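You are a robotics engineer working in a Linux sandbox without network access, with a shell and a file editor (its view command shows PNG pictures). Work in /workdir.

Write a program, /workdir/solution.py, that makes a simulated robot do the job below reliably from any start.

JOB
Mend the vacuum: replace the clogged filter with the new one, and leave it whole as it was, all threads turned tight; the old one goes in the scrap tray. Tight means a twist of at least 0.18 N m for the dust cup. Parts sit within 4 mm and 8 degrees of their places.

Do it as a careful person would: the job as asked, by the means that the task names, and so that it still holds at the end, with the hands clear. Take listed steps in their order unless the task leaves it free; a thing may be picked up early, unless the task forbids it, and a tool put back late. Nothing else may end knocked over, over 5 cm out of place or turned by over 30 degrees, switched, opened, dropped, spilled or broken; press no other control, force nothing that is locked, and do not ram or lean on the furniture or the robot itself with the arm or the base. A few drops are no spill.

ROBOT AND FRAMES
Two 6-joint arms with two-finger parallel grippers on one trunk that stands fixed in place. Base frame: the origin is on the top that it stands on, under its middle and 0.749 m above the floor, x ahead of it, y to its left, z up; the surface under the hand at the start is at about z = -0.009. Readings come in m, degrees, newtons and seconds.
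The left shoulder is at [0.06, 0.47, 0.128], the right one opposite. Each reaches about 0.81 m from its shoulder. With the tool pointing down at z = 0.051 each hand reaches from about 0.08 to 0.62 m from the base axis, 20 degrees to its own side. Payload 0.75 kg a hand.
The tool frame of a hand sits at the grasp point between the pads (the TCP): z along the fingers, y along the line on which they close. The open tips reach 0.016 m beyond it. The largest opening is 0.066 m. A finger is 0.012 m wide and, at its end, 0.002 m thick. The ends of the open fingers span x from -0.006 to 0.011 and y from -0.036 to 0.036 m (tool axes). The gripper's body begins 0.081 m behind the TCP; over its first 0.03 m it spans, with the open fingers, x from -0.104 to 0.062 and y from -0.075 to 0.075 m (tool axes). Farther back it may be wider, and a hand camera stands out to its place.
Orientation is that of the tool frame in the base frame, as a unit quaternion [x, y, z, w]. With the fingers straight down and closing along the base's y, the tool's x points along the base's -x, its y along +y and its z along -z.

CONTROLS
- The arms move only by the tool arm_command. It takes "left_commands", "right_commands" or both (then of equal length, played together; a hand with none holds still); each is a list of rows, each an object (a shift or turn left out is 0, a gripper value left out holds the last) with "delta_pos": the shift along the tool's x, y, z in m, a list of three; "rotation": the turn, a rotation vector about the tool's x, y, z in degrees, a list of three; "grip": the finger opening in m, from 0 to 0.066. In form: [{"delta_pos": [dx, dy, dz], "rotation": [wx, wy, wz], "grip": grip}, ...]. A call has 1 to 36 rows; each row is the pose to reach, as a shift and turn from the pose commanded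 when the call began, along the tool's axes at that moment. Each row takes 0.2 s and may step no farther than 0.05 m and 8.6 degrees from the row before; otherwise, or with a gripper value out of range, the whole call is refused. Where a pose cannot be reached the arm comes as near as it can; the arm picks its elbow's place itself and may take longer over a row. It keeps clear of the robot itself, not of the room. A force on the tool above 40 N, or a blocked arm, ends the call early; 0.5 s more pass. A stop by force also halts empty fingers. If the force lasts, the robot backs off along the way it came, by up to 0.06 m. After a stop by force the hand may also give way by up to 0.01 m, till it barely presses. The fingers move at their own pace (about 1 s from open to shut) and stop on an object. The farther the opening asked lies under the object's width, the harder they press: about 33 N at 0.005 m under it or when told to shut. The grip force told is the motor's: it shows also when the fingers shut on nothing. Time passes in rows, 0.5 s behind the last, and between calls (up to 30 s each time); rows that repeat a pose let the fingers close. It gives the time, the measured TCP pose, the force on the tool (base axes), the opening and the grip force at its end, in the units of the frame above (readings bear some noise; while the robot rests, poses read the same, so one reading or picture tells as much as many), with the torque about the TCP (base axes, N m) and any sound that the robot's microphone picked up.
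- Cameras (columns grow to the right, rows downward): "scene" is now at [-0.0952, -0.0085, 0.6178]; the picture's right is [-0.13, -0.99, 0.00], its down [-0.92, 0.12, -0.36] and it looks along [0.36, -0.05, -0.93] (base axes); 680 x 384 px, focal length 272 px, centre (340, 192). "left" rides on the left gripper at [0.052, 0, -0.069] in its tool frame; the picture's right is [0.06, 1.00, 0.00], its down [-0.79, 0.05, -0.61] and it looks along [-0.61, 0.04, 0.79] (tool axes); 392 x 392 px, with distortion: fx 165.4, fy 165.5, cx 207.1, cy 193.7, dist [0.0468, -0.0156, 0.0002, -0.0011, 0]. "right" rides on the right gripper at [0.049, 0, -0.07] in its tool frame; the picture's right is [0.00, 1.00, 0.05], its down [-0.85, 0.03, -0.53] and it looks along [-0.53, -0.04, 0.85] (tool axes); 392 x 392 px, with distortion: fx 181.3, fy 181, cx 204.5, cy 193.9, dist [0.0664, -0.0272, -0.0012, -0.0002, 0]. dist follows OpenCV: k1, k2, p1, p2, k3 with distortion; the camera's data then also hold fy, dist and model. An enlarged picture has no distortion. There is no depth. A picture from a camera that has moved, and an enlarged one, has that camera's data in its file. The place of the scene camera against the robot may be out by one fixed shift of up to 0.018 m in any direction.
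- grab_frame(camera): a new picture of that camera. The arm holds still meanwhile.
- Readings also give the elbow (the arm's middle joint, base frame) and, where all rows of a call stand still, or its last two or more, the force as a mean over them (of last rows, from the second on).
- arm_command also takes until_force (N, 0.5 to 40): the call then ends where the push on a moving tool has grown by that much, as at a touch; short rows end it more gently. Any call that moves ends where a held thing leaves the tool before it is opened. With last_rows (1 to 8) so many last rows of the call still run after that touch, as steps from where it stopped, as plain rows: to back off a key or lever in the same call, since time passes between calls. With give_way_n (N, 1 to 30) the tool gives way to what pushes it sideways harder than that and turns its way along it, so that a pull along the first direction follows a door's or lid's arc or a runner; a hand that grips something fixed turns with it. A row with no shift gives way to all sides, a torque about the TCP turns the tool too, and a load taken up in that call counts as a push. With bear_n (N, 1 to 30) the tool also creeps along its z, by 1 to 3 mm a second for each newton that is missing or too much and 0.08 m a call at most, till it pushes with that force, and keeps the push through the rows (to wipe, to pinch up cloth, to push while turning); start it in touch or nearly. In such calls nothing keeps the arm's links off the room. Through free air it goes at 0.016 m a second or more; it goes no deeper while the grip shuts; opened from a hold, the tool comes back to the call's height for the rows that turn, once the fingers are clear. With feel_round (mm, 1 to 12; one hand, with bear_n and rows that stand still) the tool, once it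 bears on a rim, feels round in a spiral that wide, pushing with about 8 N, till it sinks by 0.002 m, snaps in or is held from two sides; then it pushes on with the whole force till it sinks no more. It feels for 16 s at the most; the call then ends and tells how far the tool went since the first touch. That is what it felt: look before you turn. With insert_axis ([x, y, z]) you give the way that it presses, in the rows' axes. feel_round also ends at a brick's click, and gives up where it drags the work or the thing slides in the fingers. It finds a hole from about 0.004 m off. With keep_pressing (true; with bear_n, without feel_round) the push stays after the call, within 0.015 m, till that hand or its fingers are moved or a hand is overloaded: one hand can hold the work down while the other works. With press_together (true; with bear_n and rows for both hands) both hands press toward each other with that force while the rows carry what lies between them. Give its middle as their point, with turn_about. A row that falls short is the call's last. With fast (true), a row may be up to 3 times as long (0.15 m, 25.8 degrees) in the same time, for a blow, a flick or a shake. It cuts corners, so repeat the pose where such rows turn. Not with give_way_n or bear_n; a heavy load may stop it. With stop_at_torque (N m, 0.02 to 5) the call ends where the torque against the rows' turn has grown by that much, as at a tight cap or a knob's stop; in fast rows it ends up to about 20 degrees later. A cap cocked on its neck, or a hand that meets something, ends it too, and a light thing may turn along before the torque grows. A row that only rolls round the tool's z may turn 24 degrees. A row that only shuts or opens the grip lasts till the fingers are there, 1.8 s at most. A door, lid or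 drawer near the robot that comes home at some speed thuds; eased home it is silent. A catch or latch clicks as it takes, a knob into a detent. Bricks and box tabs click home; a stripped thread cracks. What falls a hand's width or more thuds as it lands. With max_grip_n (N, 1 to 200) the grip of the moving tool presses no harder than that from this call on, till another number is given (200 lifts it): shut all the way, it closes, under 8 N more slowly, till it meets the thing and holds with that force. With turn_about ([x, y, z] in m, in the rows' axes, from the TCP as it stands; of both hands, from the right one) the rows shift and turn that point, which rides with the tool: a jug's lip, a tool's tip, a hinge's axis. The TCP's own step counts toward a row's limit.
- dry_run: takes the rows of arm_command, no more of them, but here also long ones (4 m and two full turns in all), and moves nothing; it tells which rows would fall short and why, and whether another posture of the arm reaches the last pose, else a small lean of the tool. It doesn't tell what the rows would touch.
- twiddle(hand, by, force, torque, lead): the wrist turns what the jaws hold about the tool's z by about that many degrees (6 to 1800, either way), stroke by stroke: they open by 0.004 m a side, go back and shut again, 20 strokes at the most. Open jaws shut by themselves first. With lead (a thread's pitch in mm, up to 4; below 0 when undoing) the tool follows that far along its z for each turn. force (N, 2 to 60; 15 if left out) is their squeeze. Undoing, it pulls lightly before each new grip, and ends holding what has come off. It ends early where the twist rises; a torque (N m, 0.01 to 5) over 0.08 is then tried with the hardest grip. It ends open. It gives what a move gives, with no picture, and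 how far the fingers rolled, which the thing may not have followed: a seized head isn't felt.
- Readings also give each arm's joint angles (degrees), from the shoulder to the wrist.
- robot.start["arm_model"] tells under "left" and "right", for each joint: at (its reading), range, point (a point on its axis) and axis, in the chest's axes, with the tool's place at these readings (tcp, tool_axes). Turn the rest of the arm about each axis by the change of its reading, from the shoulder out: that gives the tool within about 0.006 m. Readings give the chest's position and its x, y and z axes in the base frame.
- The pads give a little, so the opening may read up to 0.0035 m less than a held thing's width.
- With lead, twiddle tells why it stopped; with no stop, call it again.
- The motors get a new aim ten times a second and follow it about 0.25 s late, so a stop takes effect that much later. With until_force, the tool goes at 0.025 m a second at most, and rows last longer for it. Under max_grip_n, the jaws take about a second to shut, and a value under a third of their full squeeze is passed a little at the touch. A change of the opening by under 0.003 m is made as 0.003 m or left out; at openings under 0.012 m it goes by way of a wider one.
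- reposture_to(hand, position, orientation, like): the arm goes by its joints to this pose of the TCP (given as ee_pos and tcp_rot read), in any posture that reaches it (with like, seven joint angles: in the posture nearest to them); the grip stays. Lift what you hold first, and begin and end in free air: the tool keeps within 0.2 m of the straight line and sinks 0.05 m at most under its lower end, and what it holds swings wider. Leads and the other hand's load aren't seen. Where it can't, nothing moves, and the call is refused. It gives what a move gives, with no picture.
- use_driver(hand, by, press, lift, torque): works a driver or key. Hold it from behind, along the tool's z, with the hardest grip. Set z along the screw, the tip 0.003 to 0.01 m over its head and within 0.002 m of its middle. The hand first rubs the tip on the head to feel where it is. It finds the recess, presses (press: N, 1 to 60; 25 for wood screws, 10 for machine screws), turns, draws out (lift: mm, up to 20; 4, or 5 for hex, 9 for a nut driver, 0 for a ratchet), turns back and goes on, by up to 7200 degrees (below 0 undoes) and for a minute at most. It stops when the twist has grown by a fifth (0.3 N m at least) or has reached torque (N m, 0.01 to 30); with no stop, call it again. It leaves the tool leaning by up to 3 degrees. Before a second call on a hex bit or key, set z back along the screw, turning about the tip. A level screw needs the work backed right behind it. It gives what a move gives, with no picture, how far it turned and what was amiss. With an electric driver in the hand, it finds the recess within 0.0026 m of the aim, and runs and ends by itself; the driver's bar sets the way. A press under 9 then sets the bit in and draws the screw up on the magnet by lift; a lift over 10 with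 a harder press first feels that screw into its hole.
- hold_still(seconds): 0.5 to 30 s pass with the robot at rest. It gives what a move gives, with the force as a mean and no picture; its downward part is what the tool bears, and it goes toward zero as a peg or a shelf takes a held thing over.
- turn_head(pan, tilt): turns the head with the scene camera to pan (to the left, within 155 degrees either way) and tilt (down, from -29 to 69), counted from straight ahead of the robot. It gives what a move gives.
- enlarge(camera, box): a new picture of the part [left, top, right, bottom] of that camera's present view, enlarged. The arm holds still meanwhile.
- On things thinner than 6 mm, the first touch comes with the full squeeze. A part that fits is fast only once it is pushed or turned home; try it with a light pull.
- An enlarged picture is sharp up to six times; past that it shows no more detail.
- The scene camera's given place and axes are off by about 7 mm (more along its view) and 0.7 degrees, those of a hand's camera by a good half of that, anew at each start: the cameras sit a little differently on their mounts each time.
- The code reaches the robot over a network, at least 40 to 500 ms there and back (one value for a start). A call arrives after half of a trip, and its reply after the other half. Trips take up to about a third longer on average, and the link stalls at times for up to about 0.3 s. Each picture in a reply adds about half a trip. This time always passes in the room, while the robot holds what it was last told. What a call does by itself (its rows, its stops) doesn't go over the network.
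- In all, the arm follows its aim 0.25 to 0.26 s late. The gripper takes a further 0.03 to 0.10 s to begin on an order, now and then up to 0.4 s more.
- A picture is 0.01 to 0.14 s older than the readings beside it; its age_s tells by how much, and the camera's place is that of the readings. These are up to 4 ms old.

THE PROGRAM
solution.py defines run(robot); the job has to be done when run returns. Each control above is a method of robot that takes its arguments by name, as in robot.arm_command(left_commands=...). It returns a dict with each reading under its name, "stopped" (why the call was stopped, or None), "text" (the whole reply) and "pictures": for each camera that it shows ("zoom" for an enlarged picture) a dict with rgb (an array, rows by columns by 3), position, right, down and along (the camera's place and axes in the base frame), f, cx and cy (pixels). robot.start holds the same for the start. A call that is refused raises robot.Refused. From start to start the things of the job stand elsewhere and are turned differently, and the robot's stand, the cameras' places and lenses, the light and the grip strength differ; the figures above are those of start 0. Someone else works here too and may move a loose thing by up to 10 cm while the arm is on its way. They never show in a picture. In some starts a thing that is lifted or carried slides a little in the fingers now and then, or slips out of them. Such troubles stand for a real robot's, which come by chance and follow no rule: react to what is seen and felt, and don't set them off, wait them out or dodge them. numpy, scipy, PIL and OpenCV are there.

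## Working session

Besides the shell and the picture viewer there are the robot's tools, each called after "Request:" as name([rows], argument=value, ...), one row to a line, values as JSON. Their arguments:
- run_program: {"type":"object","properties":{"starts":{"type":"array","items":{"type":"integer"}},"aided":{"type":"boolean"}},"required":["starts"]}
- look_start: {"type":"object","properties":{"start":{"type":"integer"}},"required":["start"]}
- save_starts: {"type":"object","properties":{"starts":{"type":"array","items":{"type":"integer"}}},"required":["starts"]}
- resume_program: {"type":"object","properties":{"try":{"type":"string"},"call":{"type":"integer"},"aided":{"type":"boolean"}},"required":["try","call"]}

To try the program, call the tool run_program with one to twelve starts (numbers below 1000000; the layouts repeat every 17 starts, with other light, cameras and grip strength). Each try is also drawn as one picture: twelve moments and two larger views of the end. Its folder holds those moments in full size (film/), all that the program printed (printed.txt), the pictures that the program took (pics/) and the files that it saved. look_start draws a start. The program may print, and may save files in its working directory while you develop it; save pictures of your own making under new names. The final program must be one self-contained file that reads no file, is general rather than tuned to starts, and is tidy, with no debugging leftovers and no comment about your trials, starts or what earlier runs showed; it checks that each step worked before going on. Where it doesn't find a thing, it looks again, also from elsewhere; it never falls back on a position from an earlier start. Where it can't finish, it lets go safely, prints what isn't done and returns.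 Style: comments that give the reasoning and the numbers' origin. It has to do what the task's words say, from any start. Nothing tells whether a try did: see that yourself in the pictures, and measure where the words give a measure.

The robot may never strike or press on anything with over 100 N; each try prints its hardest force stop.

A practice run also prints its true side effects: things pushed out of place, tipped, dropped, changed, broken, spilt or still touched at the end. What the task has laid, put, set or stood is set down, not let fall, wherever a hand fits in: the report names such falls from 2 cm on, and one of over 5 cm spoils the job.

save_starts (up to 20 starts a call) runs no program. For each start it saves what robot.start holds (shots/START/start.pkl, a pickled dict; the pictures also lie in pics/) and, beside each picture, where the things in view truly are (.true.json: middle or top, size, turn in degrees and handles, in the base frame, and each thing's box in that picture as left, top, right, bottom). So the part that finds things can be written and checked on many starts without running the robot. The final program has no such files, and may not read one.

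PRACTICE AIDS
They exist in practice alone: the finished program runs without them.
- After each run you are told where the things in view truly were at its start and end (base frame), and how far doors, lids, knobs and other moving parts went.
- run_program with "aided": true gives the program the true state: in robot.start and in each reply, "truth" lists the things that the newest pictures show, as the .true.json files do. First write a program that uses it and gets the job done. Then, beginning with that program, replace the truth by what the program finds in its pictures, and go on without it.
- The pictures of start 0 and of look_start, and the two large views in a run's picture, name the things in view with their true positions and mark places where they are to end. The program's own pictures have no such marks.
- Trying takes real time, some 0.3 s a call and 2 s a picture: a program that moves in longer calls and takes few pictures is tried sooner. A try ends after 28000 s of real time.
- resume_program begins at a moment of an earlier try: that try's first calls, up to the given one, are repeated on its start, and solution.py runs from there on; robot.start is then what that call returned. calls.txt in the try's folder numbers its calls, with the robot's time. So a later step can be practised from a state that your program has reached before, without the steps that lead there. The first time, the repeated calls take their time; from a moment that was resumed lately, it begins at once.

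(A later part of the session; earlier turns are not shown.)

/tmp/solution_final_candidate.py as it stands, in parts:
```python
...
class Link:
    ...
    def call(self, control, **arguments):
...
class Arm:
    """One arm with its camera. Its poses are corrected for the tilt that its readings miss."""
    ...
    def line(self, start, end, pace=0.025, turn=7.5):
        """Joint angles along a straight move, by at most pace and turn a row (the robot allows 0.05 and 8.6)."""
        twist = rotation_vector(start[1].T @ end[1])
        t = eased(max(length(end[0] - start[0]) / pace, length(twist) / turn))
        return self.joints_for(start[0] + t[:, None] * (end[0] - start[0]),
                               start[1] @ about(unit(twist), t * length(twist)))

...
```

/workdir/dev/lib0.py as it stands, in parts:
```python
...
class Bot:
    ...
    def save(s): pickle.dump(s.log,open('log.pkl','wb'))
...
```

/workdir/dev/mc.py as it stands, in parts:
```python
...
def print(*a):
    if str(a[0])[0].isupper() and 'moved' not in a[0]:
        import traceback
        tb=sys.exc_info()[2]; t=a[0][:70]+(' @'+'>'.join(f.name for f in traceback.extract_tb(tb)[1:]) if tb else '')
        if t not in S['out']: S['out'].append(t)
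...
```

View /workdir/runs/038_start324/film.png

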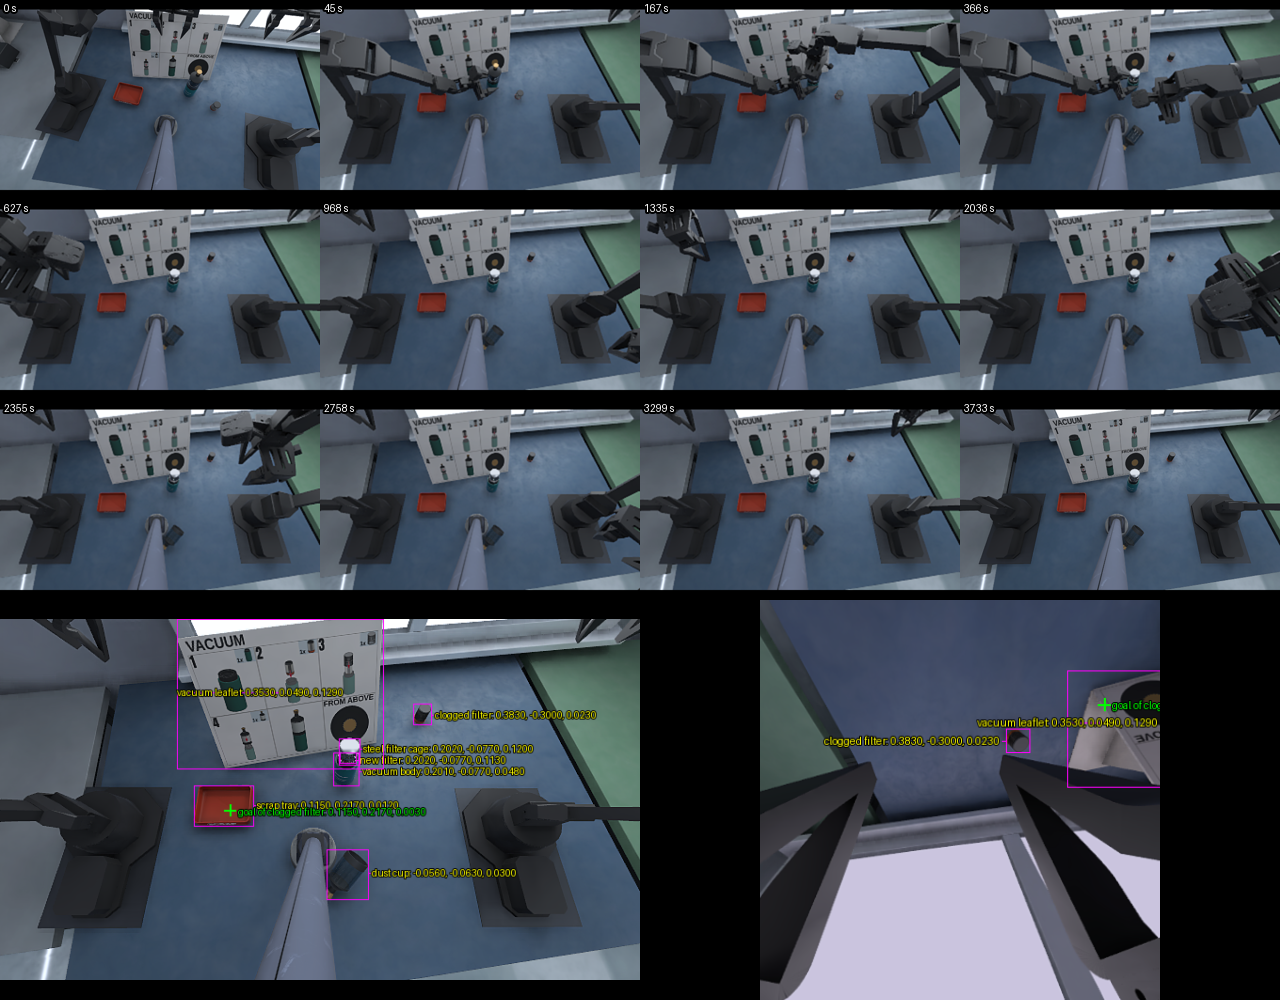

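View /workdir/runs/038_start318/film.png

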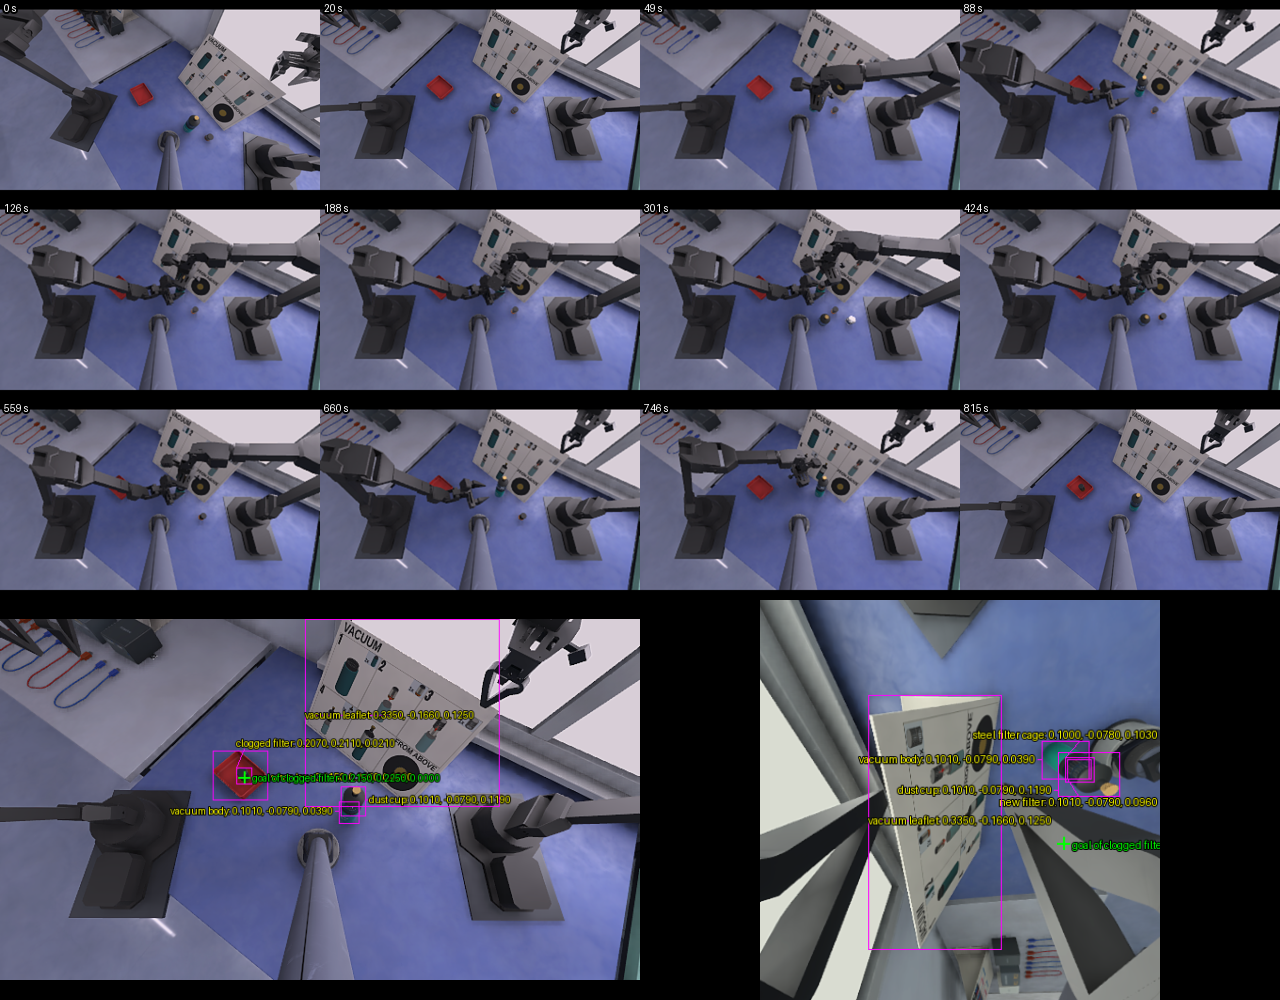

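```bash
cd /workdir; ls runs/038_start324 runs/038_start324/film; ls runs/038_start324/pics | wc -l; ls runs/038_start324/pics | grep png | tr '\n' ' ' | cut -c1-5000; echo; head -20 runs/038_start324/calls.txt | cut -c1-200; ls dev; cat dev/extra.py; cat dev/tr.sh; cat dev/ed.py
```

```text
runs/038_start324:
calls.txt
film
film.png
pics
printed.txt
solution.py

runs/038_start324/film:
00_0s.png
01_45s.png
02_167s.png
03_366s.png
04_627s.png
05_968s.png
06_1335s.png
07_2036s.png
08_2355s.png
09_2758s.png
10_3299s.png
11_3733s.png
1778
000_left.png 000_right.png 000_scene.png 002_scene.png 007_zoom.png 009_zoom.png 010_zoom.png 015_zoom.png 016_zoom.png 018_zoom.png 019_scene.png 020_scene.png 021_scene.png 022_zoom.png 023_scene.png 024_zoom.png 025_scene.png 026_zoom.png 027_zoom.png 028_zoom.png 029_zoom.png 035_zoom.png 038_zoom.png 039_zoom.png 041_zoom.png 056_zoom.png 059_zoom.png 060_zoom.png 061_zoom.png 064_zoom.png 067_zoom.png 1004_scene.png 1005_zoom.png 1006_zoom.png 1007_zoom.png 1008_zoom.png 1009_zoom.png 1010_zoom.png 1011_zoom.png 1012_zoom.png 1013_zoom.png 1014_zoom.png 1015_zoom.png 1016_zoom.png 1017_zoom.png 1018_zoom.png 1019_zoom.png 1020_zoom.png 1021_zoom.png 1022_zoom.png 1023_zoom.png 1024_zoom.png 1025_zoom.png 1026_zoom.png 1027_zoom.png 1028_zoom.png 1030_zoom.png 1031_zoom.png 1032_zoom.png 1033_zoom.png 1034_zoom.png 1035_zoom.png 1036_zoom.png 1037_zoom.png 1038_zoom.png 1039_zoom.png 1040_zoom.png 1041_zoom.png 1042_zoom.png 1043_zoom.png 1044_zoom.png 1045_zoom.png 1046_zoom.png 1047_zoom.png 1048_zoom.png 1049_zoom.png 1050_zoom.png 1051_zoom.png 1052_zoom.png 1053_zoom.png 1054_zoom.png 1057_zoom.png 1058_zoom.png 1059_zoom.png 1060_zoom.png 1061_zoom.png 1062_zoom.png 1064_zoom.png 1065_zoom.png 1066_zoom.png 1067_zoom.png 1068_zoom.png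 1069_zoom.png 1070_zoom.png 1071_zoom.png 1072_zoom.png 1073_zoom.png 1074_zoom.png 1075_zoom.png 1076_zoom.png 1077_zoom.png 1078_zoom.png 1079_zoom.png 1080_zoom.png 1081_zoom.png 1082_zoom.png 1083_zoom.png 1086_zoom.png 1087_zoom.png 1088_zoom.png 1089_zoom.png 1090_zoom.png 1091_zoom.png 1092_zoom.png 1093_zoom.png 1094_zoom.png 1095_zoom.png 1096_zoom.png 1097_zoom.png 1098_zoom.png 1099_zoom.png 1101_zoom.png 1102_zoom.png 1103_zoom.png 1104_zoom.png 1105_zoom.png 1106_zoom.png 1107_zoom.png 1108_zoom.png 1109_zoom.png 1110_zoom.png 1111_zoom.png 1112_zoom.png 1115_zoom.png 1116_zoom.png 1117_zoom.png 1118_zoom.png 1119_zoom.png 1120_zoom.png 1121_zoom.png 1122_zoom.png 1123_zoom.png 1124_zoom.png 1125_zoom.png 1126_zoom.png 1127_zoom.png 1128_zoom.png 1129_zoom.png 1130_zoom.png 1131_zoom.png 1132_zoom.png 1133_zoom.png 1134_zoom.png 1135_zoom.png 1136_zoom.png 1137_zoom.png 1138_zoom.png 1139_zoom.png 1143_zoom.png 1144_zoom.png 1145_zoom.png 1146_zoom.png 1147_zoom.png 1148_zoom.png 1149_zoom.png 1150_zoom.png 1151_zoom.png 1152_zoom.png 1153_zoom.png 1154_zoom.png 1155_zoom.png 1156_zoom.png 1157_zoom.png 1158_zoom.png 1159_zoom.png 1160_zoom.png 1161_zoom.png 1162_zoom.png 1163_zoom.png 1164_zoom.png 1165_zoom.png 1166_zoom.png 1167_zoom.png 1170_zoom.png 1171_zoom.png 1172_zoom.png 1173_zoom.png 1174_zoom.png 1175_zoom.png 1176_zoom.png 1177_zoom.png 1178_zoom.png 1179_zoom.png 1180_zoom.png 1181_zoom.png 1182_zoom.png 1183_zoom.png 1185_zoom.png 1186_zoom.png 1187_zoom.png 1188_zoom.png 1189_zoom.png 1190_zoom.png 1191_zoom.png 1192_zoom.png 1193_zoom.png 1194_zoom.png 1195_zoom.png 127_zoom.png 130_zoom.png 134_zoom.png 135_zoom.png 144_zoom.png 146_zoom.png 147_zoom.png 150_zoom.png 151_zoom.png 156_zoom.png 157_zoom.png 160_zoom.png 169_zoom.png 172_zoom.png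 173_zoom.png 174_zoom.png 177_zoom.png 181_zoom.png 184_zoom.png 194_zoom.png 195_zoom.png 198_zoom.png 200_zoom.png 202_zoom.png 204_zoom.png 207_zoom.png 210_zoom.png 213_zoom.png 216_zoom.png 229_zoom.png 230_zoom.png 231_zoom.png 233_zoom.png 234_zoom.png 236_zoom.png 238_zoom.png 239_zoom.png 242_zoom.png 245_zoom.png 246_zoom.png 248_zoom.png 250_zoom.png 251_zoom.png 260_zoom.png 261_zoom.png 262_zoom.png 264_zoom.png 267_zoom.png 268_zoom.png 269_zoom.png 281_scene.png 282_zoom.png 283_zoom.png 284_zoom.png 285_zoom.png 286_zoom.png 287_zoom.png 288_zoom.png 289_zoom.png 290_zoom.png 291_zoom.png 292_zoom.png 293_zoom.png 294_zoom.png 295_zoom.png 296_zoom.png 297_zoom.png 298_zoom.png 299_zoom.png 300_zoom.png 301_zoom.png 302_zoom.png 303_zoom.png 304_zoom.png 305_zoom.png 307_zoom.png 308_zoom.png 309_zoom.png 310_zoom.png 312_zoom.png 313_zoom.png 314_zoom.png 315_zoom.png 316_zoom.png 317_zoom.png 319_zoom.png 320_zoom.png 321_zoom.png 322_zoom.png 323_zoom.png 325_zoom.png 326_zoom.png 327_zoom.png 328_zoom.png 329_zoom.png 330_zoom.png 331_zoom.png 333_zoom.png 334_zoom.png 335_zoom.png 339_zoom.png 340_zoom.png 341_zoom.png 342_zoom.png 343_zoom.png 344_zoom.png 345_zoom.png 346_zoom.png 347_zoom.png 349_zoom.png 350_zoom.png 351_zoom.png 352_zoom.png 353_zoom.png 354_zoom.png 355_zoom.png 356_zoom.png 358_zoom.png 359_zoom.png 360_zoom.png 361_zoom.png 362_zoom.png 363_zoom.png 364_zoom.png 365_zoom.png 369_zoom.png 370_zoom.png 371_zoom.png 372_zoom.png 373_zoom.png 374_zoom.png 375_zoom.png 376_zoom.png 377_zoom.png 379_zoom.png 380_zoom.png 381_zoom.png 382_zoom.png 383_zoom.png 384_zoom.png 385_zoom.png 387_zoom.png 388_zoom.png 389_zoom.png 390_zoom.png 391_zoom.png 392_zoom.png 393_zoom.png 394_zoom.png 395_zoom.png 397_zoom.png 400_zoom.png 401_zoom.png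 402_zoom.png 403_zoom.png 404_zoom.png 405_zoom.png 406_zoom.png 407_zoom.png 409_zoom.png 410_zoom.png 411_zoom.png 412

1 1.2 s turn_head
2 1.3 s grab_frame
3 2.8 s reposture_to
4 9.1 s arm_command
5 10.3 s arm_command
6 10.4 s enlarge
7 11.6 s arm_command
8 11.6 s enlarge
9 11.7 s enlarge
10 12.7 s reposture_to
11 16.3 s arm_command
12 17.5 s arm_command
13 17.5 s enlarge
14 17.6 s enlarge
15 18.8 s arm_command
16 18.9 s enlarge
17 19.1 s grab_frame
18 19.8 s grab_frame
19 19.9 s grab_frame
20 20.7 s enlarge
an2.py
an3.py
an4.py
an5.py
an6.py
arm.py
bundle.py
e1.py
e2.py
e3.py
e4.py
e5.py
e6.py
e7.py
e8.py
e9.py
ed.py
extra.py
hist.py
kin.py
lib0.py
mc.py
mc1.py
refit.py
show.py
slides.py
spy.py
t1.py
t2.py
t3.py
t4.py
t5.py
t6.py
tools.py
tr.sh
vis.py
x1.py

_top = Job.top_up
def _top_up(self):
    ok = _top(self); print("top up", ok); return ok
Job.top_up = _top_up
_proud = Job.proud
def _pr(self, part, pose):
    p = _proud(self, part, pose); print("proud", part.name, round(p, 4)); return p
Job.proud = _pr
#!/bin/bash
# tr.sh run from to
awk -v a=$2 -v b=$3 '/^[0-9]/{n=$1} n>=a&&n<=b' /workdir/runs/$1/trace.txt | grep -v -E '(look|enlarged)$' | sed -E 's/ +/ /g; s/\[ /[/g; s/^([0-9]+) [0-9]+s ([a-z_]+>)*([a-z_]+>[a-z_]+)/\1 \3/; s/ [0-9.]+s$//' | cut -c1-${4:-210}
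def sub(f,a,b):
    f='/workdir/'+f; s=open(f).read(); assert s.count(a)==1,(f,a,s.count(a)); open(f,'w').write(s.replace(a,b))
def block(f,a,b,new):
    """replace from the start of a up to the start of b (None: the end)"""
    f='/workdir/'+f; s=open(f).read(); assert s.count(a)==1,(f,a,s.count(a)); i=s.index(a); j=len(s) if b is None else s.index(b,i+1); open(f,'w').write(s[:i]+new+s[j:])
```

```bash
cd /workdir; sed -n 115,275p runs/038_start324/calls.txt | tr '\n' ';' | sed 's/arm_command/ac/g; s/ s / /g'; echo; cat mont.py; python - <<'E'
from PIL import Image, ImageDraw
import json
names="127 130 134 135 144 146 147 150 151 156 157 160 169 172 173 174 177 181 184 194 195 198 200 202".split()
W=260
im=Image.new('RGB',(W*6,W*4))
for i,n in enumerate(names):
    p=Image.open(f'runs/038_start324/pics/{n}_zoom.png').convert('RGB').resize((W,W))
    j=json.load(open(f'runs/038_start324/pics/{n}_zoom.json'))
    d=ImageDraw.Draw(p); d.text((2,2),n+' '+str([round(v,3) for v in j['position']]),fill=(255,255,0))
    im.paste(p,(i%6*W,i//6*W))
im.save('/tmp/m324.png')
E
```

```text
115 197.4 ac;116 198.1 ac;117 199.1 ac;118 202.7 ac;119 202.8 enlarge;120 208.0 ac;121 208.1 enlarge;122 208.3 enlarge;123 209.4 ac;124 212.2 ac;125 212.3 enlarge;126 212.4 enlarge;127 214.2 ac;128 216.3 ac;129 219.5 ac;130 219.6 enlarge;131 219.6 enlarge;132 227.1 ac;133 227.2 enlarge;134 229.4 ac;135 230.7 ac;136 231.5 ac;137 232.3 ac;138 233.0 ac;139 234.0 ac;140 236.6 ac;141 237.6 ac;142 237.6 enlarge;143 245.3 ac;144 245.3 enlarge;145 245.4 enlarge;146 245.6 enlarge;147 247.1 ac;148 249.9 ac;149 250.0 enlarge;150 251.3 ac;151 253.5 ac;152 255.7 ac;153 255.7 enlarge;154 265.0 ac;155 265.0 enlarge;156 267.3 ac;157 268.6 ac;158 269.4 ac;159 270.2 ac;160 270.9 ac;161 271.7 ac;162 272.7 ac;163 275.5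 ac;164 276.4 ac;165 276.5 enlarge;166 276.6 enlarge;167 283.0 ac;168 283.1 enlarge;169 288.1 ac;170 288.2 enlarge;171 289.6 ac;172 289.7 enlarge;173 292.4 ac;174 292.5 enlarge;175 294.0 ac;176 296.4 ac;177 296.4 enlarge;178 302.0 ac;179 302.1 enlarge;180 304.0 ac;181 304.9 ac;182 305.0 enlarge;183 306.0 ac;184 307.0 ac;185 307.1 enlarge;186 308.6 ac;187 310.0 ac;188 310.7 ac;189 311.5 ac;190 312.3 ac;191 313.0 ac;192 313.8 ac;193 314.8 ac;194 317.4 ac;195 318.3 ac;196 319.7 ac;197 319.8 enlarge;198 319.8 enlarge;199 320.0 enlarge;200 321.6 ac;201 321.7 enlarge;202 321.8 enlarge;203 327.3 ac;204 327.5 enlarge;205 330.5 ac;206 330.5 enlarge;207 330.6 enlarge;208 332.4 ac;209 334.8 ac;210 334.8 enlarge;211 342.1 ac;212 342.2 enlarge;213 342.2 enlarge;214 344.1 ac;215 344.2 enlarge;216 346.4 ac;217 346.5 enlarge;218 346.6 enlarge;219 347.6 ac;220 348.6 ac;221 350.0 ac;222 350.8 ac;223 351.7 ac;224 354.5 ac;225 355.4 ac;226 356.8 ac;227 356.9 enlarge;228 356.9 enlarge;229 357.1 enlarge;230 358.7 ac;231 358.8 enlarge;232 365.6 ac;233 365.7 enlarge;234 365.8 enlarge;235 366.2 enlarge;236 373.2 reposture_to;237 373.9 ac;238 377.5 ac;239 384.1 ac;240 385.5 ac;241 386.5 ac;242 390.1 ac;243 392.8 ac;244 396.3 reposture_to;245 399.6 ac;246 399.7 grab_frame;247 400.9 enlarge;248 401.2 enlarge;249 401.6 enlarge;250 401.9 enlarge;251 402.3 enlarge;252 402.6 enlarge;253 402.9 enlarge;254 403.2 enlarge;255 403.5 enlarge;256 404.0 enlarge;257 404.3 enlarge;258 404.6 enlarge;259 404.8 enlarge;260 405.2 enlarge;261 405.6 enlarge;262 405.8 enlarge;263 406.1 enlarge;264 406.5 enlarge;265 406.9 enlarge;266 407.2 enlarge;267 407.6 enlarge;268 407.9 enlarge;269 408.3 enlarge;270 408.6 enlarge;271 413.9 ac;272 414.0 enlarge;273 414.6 enlarge;274 416.6 enlarge;275 423.5 enlarge;
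import sys
from PIL import Image, ImageDraw
def mont(files,out,cols=2,scale=1.0):
    ims=[Image.open(f).convert('RGB') for f in files]
    ims=[i.resize((int(i.width*scale),int(i.height*scale)),Image.LANCZOS) for i in ims]
    w=max(i.width for i in ims);h=max(i.height for i in ims)
    W=Image.new('RGB',(w*cols,h*((len(ims)+cols-1)//cols)))
    for k,i in enumerate(ims):
        ImageDraw.Draw(i).text((2,2),'/'.join(files[k].split('/')[-3::2]),fill=(255,255,0))
        W.paste(i,(w*(k%cols),h*(k//cols)))
    W.save(out)
if __name__=='__main__':
    mont(sys.argv[4:],sys.argv[1],int(sys.argv[2]),float(sys.argv[3]))
```

View /tmp/m324.png

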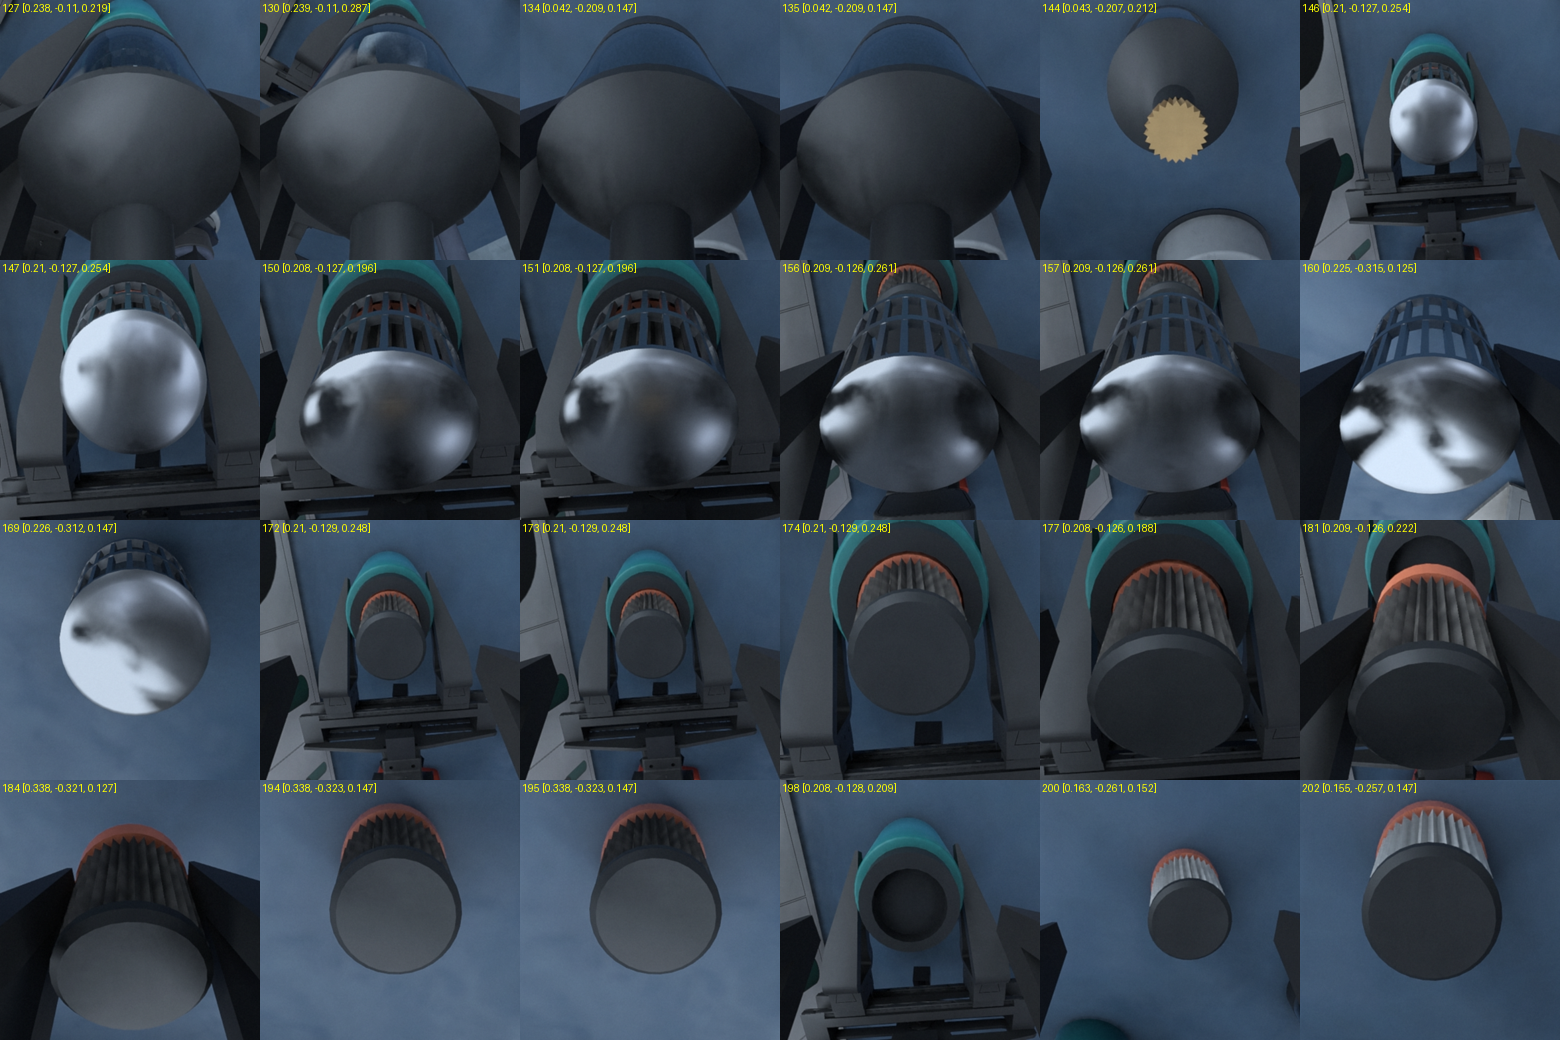

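```bash
cd /workdir; python - <<'E'
from PIL import Image, ImageDraw
import json
names="204 207 210 213 216 229 233 234 236 238 242 245 248 251 260 262 264 267 268 269".split()
W=260
im=Image.new('RGB',(W*5,W*4))
for i,n in enumerate(names):
    p=Image.open(f'runs/038_start324/pics/{n}_zoom.png').convert('RGB').resize((W,W))
    j=json.load(open(f'runs/038_start324/pics/{n}_zoom.json'))
    d=ImageDraw.Draw(p); d.text((2,2),n+' '+str([round(v,3) for v in j['position']]),fill=(255,255,0))
    im.paste(p,(i%5*W,i//5*W))
im.save('/tmp/m324.png')
print(j)
E
python mont.py /tmp/f324.png 2 1.2 runs/038_start324/film/02_167s.png runs/038_start324/film/03_366s.png; sed -n 60,115p runs/038_start324/calls.txt | tr '\n' ';' | sed 's/arm_command/ac/g; s/ s / /g'
```

```text
{'position': [0.0408, -0.2089, 0.2204], 'right': [-0.9938, -0.0423, 0.1028], 'down': [0.0344, 0.7623, 0.6463], 'along': [-0.1057, 0.6458, -0.7562], 'f': 272.0, 'cx': 212.9, 'cy': 279.7, 'age_s': 0.119}
60 80.2 ac;61 81.6 ac;62 83.0 ac;63 87.6 ac;64 88.5 ac;65 93.1 ac;66 94.5 ac;67 96.2 ac;68 97.5 ac;69 101.9 ac;70 102.9 ac;71 107.2 ac;72 108.2 ac;73 109.7 ac;74 111.1 ac;75 115.6 ac;76 116.8 ac;77 121.2 ac;78 122.8 ac;79 124.2 ac;80 128.8 ac;81 129.8 ac;82 134.3 ac;83 135.3 ac;84 136.3 ac;85 138.0 ac;86 139.3 ac;87 143.9 ac;88 144.9 ac;89 149.5 ac;90 151.1 ac;91 152.5 ac;92 156.9 ac;93 157.8 ac;94 162.2 ac;95 163.2 ac;96 164.2 ac;97 165.1 ac;98 166.6 ac;99 168.0 ac;100 172.6 ac;101 173.9 ac;102 175.3 ac;103 176.7 ac;104 176.7 enlarge;105 179.0 ac;106 182.3 ac;107 182.4 enlarge;108 191.1 ac;109 192.1 ac;110 192.2 enlarge;111 192.2 enlarge;112 194.5 ac;113 195.8 ac;114 196.6 ac;115 197.4 ac;
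```

View /tmp/m324.png

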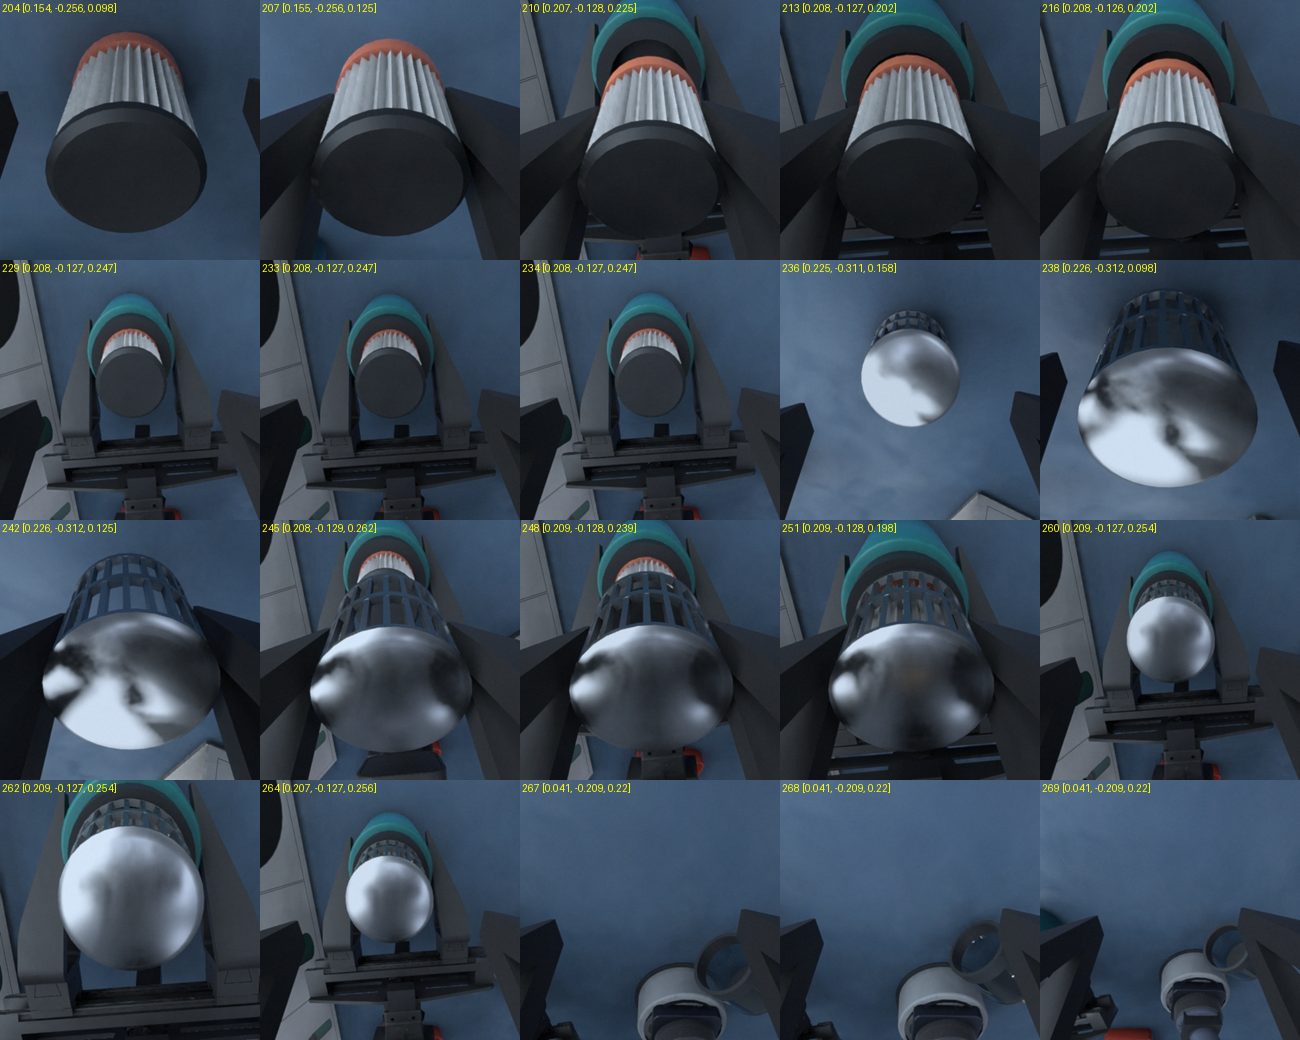

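View /tmp/f324.png

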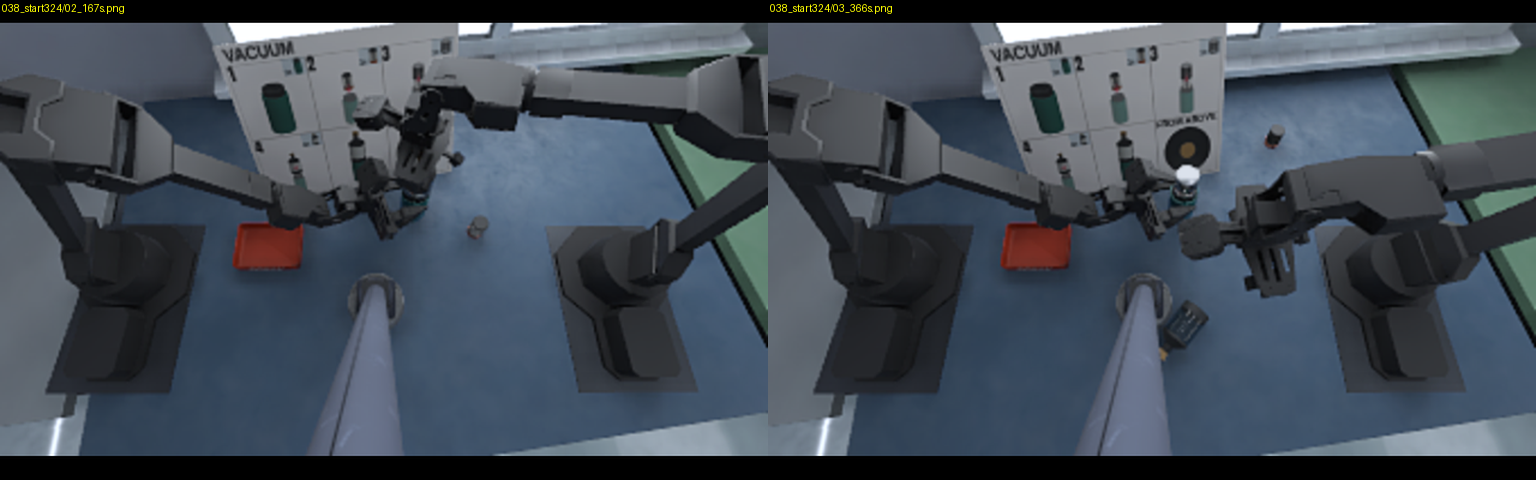

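```bash
cd /workdir; cat dev/spy.py; cat build.sh; python - <<'E'
from PIL import Image, ImageDraw
import glob
fs=sorted(glob.glob('runs/038_start318/film/*.png'))
print(fs, Image.open(fs[0]).size)
im=Image.new('RGB',(400*4,340*3))
for i,f in enumerate(fs):
    p=Image.open(f).convert('RGB').crop((290,0,590,255)).resize((400,340),Image.LANCZOS)
    d=ImageDraw.Draw(p); d.text((2,2),f.split('/')[-1],fill=(255,255,0))
    d.line([(0,265),(400,265)],fill=(255,0,0)); d.line([(188,0),(188,340)],fill=(255,0,0))
    im.paste(p,(i%4*400,i//4*340))
im.save('/tmp/m318.png')
E
```

```text
# ======== development only: log everything
import pickle as _pk, traceback as _tb, time as _time, sys as _sys
np.set_printoptions(precision=4, suppress=True, linewidth=200, legacy='1.25')
_LOG = []; _TXT = []; _ST = dict(n=0, truth={}, clock=0, depth=0)
_print = print
def print(*a):
    _TXT.append('## ' + ' '.join(map(str, a)))
    if str(a[0])[0].isupper(): _print('[%d %.0fs]' % (_ST['n'], _ST['clock']), *a)
def _where():
    f = _sys._getframe(2); out = []
    while f:
        n = f.f_code.co_name
        if n[0] not in '_<' and n not in ('call', 'send', 'follow', 'run', 'attempt', 'main') and 'self' in f.f_locals: out.append(n)
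        f = f.f_back
    return '>'.join(out[::-1])
class _Spy:
    def __init__(s, r): s.r = r; s.start = r.start; s.Refused = r.Refused; _LOG.append(dict(kind='start', n=0, rep=r.start))
    def __getattr__(s, name):
        def _f(**k):
            w = _where()
            try: rep = getattr(s.r, name)(**k)
            except s.Refused as e:
                _TXT.append('REFUSED %s %s %s' % (w, name, e)); raise
            _ST['n'] += 1; _ST['clock'] = rep.get('clock', _ST['clock']); line = '%d %.0fs %s' % (_ST['n'], _ST['clock'], w)
            h = 'left' if 'left_commands' in k else 'right' if 'right_commands' in k else k.get('hand')
            if h:
                line += ' %s %s F%s T%s w%.1f g%.0f' % (h[0], np.round(np.array(rep[h + '_ee_pos']) * 1000, 1), np.round(rep[h + '_wrist_force']).astype(int), rep[h + '_torque'][2], rep[h + '_width'] * 1000, rep[h + '_gripper_force'])
                extra = [l for l in rep['text'].split('\n') if l.strip() and l.split(':')[0] not in rep and 'joints allow' not in l]
                snd = {kk: v for kk, v in rep.items() if 'sound' in kk or 'heard' in kk}
                if rep['stopped'] or extra or snd: line += ' !! %s %s %s' % (rep['stopped'], ' '.join(extra)[:300], snd or '')
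            for t in rep.get('truth') or []:
                o = _ST['truth'].get(t['name']); _ST['truth'][t['name']] = t
                if 'centre' in t and 'inside' not in t['name'] and (o is None or length(np.subtract(o['centre'], t['centre'])) > .0015 or abs((o.get('tilt') or 0) - (t.get('tilt') or 0)) > 1):
                    line += ' {%s %s t%s y%s}' % (t['name'].replace('steel filter ', '').replace('vacuum ', ''), np.round(np.array(t['centre']) * 1000).astype(int), t.get('tilt'), t.get('yaw'))
            _TXT.append(line)
            _LOG.append(dict(kind='call', n=_ST['n'], name=name, where=w, rep=rep, args=k))
            return rep
        return _f
_vinit = View.__init__
def _vi(self, picture, eye, axes):
    _vinit(self, picture, eye, axes); self.n = _ST['n']; self.picture = {k: picture[k] for k in ('rgb', 'f', 'cx', 'cy')}
    _LOG.append(dict(kind='view', n=self.n, where=_where(), pic=self.picture, eye=eye, axes=axes, truth=dict(_ST['truth'])))
View.__init__ = _vi
def _pd(p): return dict(name=p.name, scale=p.scale, grasp=p.grasp_mm, height=float(p.shape.height))
def _wrap(fn):
    def _g(self, view, seeds, *a, **k):
        _ST['depth'] += 1; t = _time.process_time()
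        try: fit = fn(self, view, seeds, *a, **k)
        finally: _ST['depth'] -= 1
        if not _ST['depth']:
            import inspect; b = inspect.signature(fn).bind(self, view, seeds, *a, **k); b.apply_defaults(); b = dict(b.arguments)
            scr = [(s.reading('width') if isinstance(s, Arm) else _pd(s), tuple(p)) for s, p in b.pop('screens')]
            sd = [tuple(seeds)] if isinstance(seeds, Pose) else [tuple(x) for x in seeds]; w = _where(); ref = sd[0] if 'load' in w else sd[len(sd) // 2]
            _LOG.append(dict(kind='fit', fn=fn.__name__, n=view.n, where=w, part=_pd(self), pic=view.picture, eye=view.eye, axes=view.axes, seeds=sd, ref=ref, screens=scr,
                             args={x: y for x, y in b.items() if x not in ('self', 'view', 'seeds', 'pose')}, fit=fit and (tuple(fit.pose), fit.support), truth=dict(_ST['truth'])))
            _TXT.append('      fit %s: ' % self.name + ('NONE' if not fit else 'q%.2f foot %s d %s ax %s' % (fit.support, np.round(fit.pose.foot * 1000, 1), np.round((fit.pose.foot - ref[0]) * 1000, 1), np.round(np.degrees(fit.pose.axis[:2]), 1))) + ' %.1fs' % (_time.process_time() - t))
        return fit
    return _g
Part.best_fit = _wrap(Part.best_fit); Part.refine = _wrap(Part.refine)
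import io as _io
class _P(_pk.Pickler):
    def reducer_override(s, o):
        if isinstance(o, type) and globals().get(o.__name__) is o and o.__module__ == Job.__module__: return eval, (o.__name__,)
        if isinstance(o, _Spy): return type(None), ()
        if isinstance(o, View): return View, (o.picture, o.eye, o.axes)
        return NotImplemented
_JOB = []; _ji = Job.__init__
def _jinit(self, robot): _ji(self, robot); _JOB[:] = [self]
Job.__init__ = _jinit
def _snap(why):
    try:
        b = _io.BytesIO(); _P(b).dump(_JOB[0]); _LOG.append(dict(kind='snap', n=_ST['n'], why=why, job=b.getvalue()))
    except Exception as e: _TXT.append('snap failed %r' % e)
def _tinit(self, msg): Exception.__init__(self, msg); _TXT.append('## RAISED in ' + _where()); _snap(msg)
Trouble.__init__ = _tinit
_att = Job.attempt
def _attempt(self, step, *a): _snap('step %s %s' % (step.__name__, [x.name for x in a])); return _att(self, step, *a)
Job.attempt = _attempt
_run = run
def run(robot):
    try: _run(_Spy(robot))
    except Exception: print("CRASH", ">".join("%s:%d" % (f.name, f.lineno) for f in _tb.extract_tb(_sys.exc_info()[2])[3:]), repr(_sys.exc_info()[1]))
    finally:
        open('trace.txt', 'w').write('\n'.join(_TXT) + '\n'); _pk.dump(_LOG, open('log.pkl', 'wb'))
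#!/bin/bash
# ./build.sh [dev [extra.py]]
cd /workdir
cat src/*.py > solution.py
if [ "$1" = dev ]; then cat $2 dev/spy.py >> solution.py; fi
python3 -c "import ast;ast.parse(open('solution.py').read())" && wc -l solution.py
['runs/038_start318/film/00_0s.png', 'runs/038_start318/film/01_20s.png', 'runs/038_start318/film/02_49s.png', 'runs/038_start318/film/03_88s.png', 'runs/038_start318/film/04_126s.png', 'runs/038_start318/film/05_188s.png', 'runs/038_start318/film/06_301s.png', 'runs/038_start318/film/07_424s.png', 'runs/038_start318/film/08_559s.png', 'runs/038_start318/film/09_660s.png', 'runs/038_start318/film/10_746s.png', 'runs/038_start318/film/11_815s.png'] (640, 400)
```

View /tmp/m318.png

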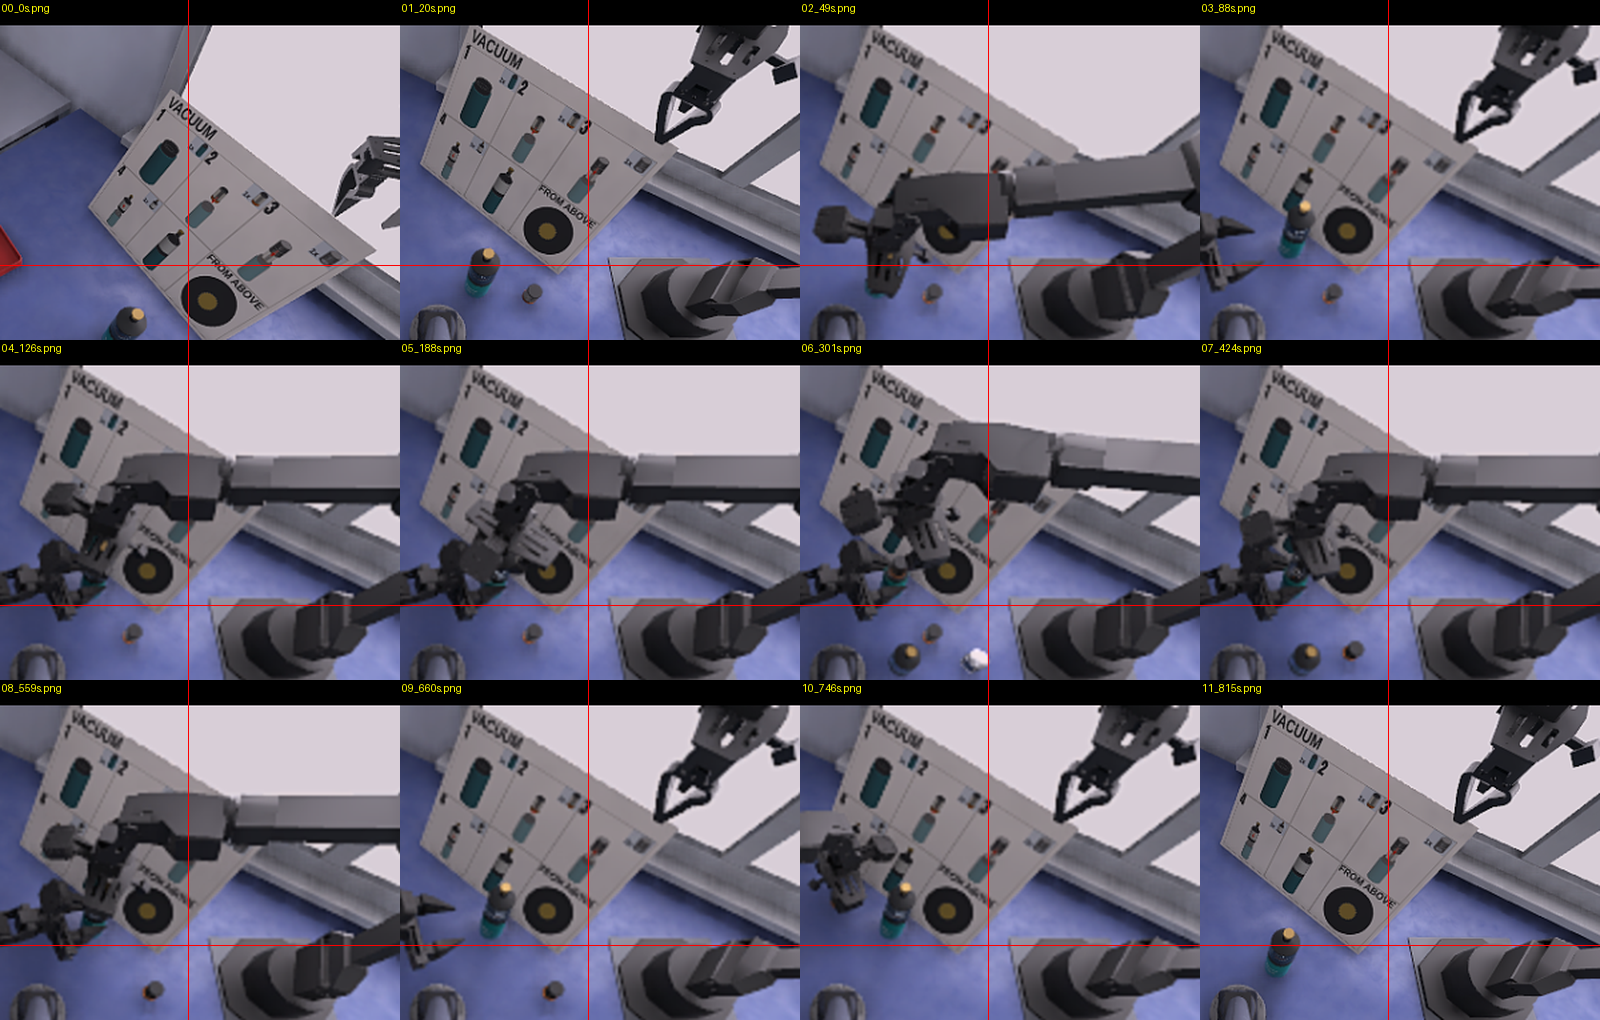

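```bash
cd /workdir; cat > dev/watch.py <<'E'

_follow = Arm.follow
def _fl(self, path):
    _follow(self, path)
    if len(path) > 14: self.link.call("grab_frame", camera="scene")
Arm.follow = _fl
_relax = Arm.relax
def _rl(self):
    _relax(self); self.link.call("grab_frame", camera="scene")
Arm.relax = _rl
E
./build.sh dev dev/watch.py
```

```text
1953 solution.py
```

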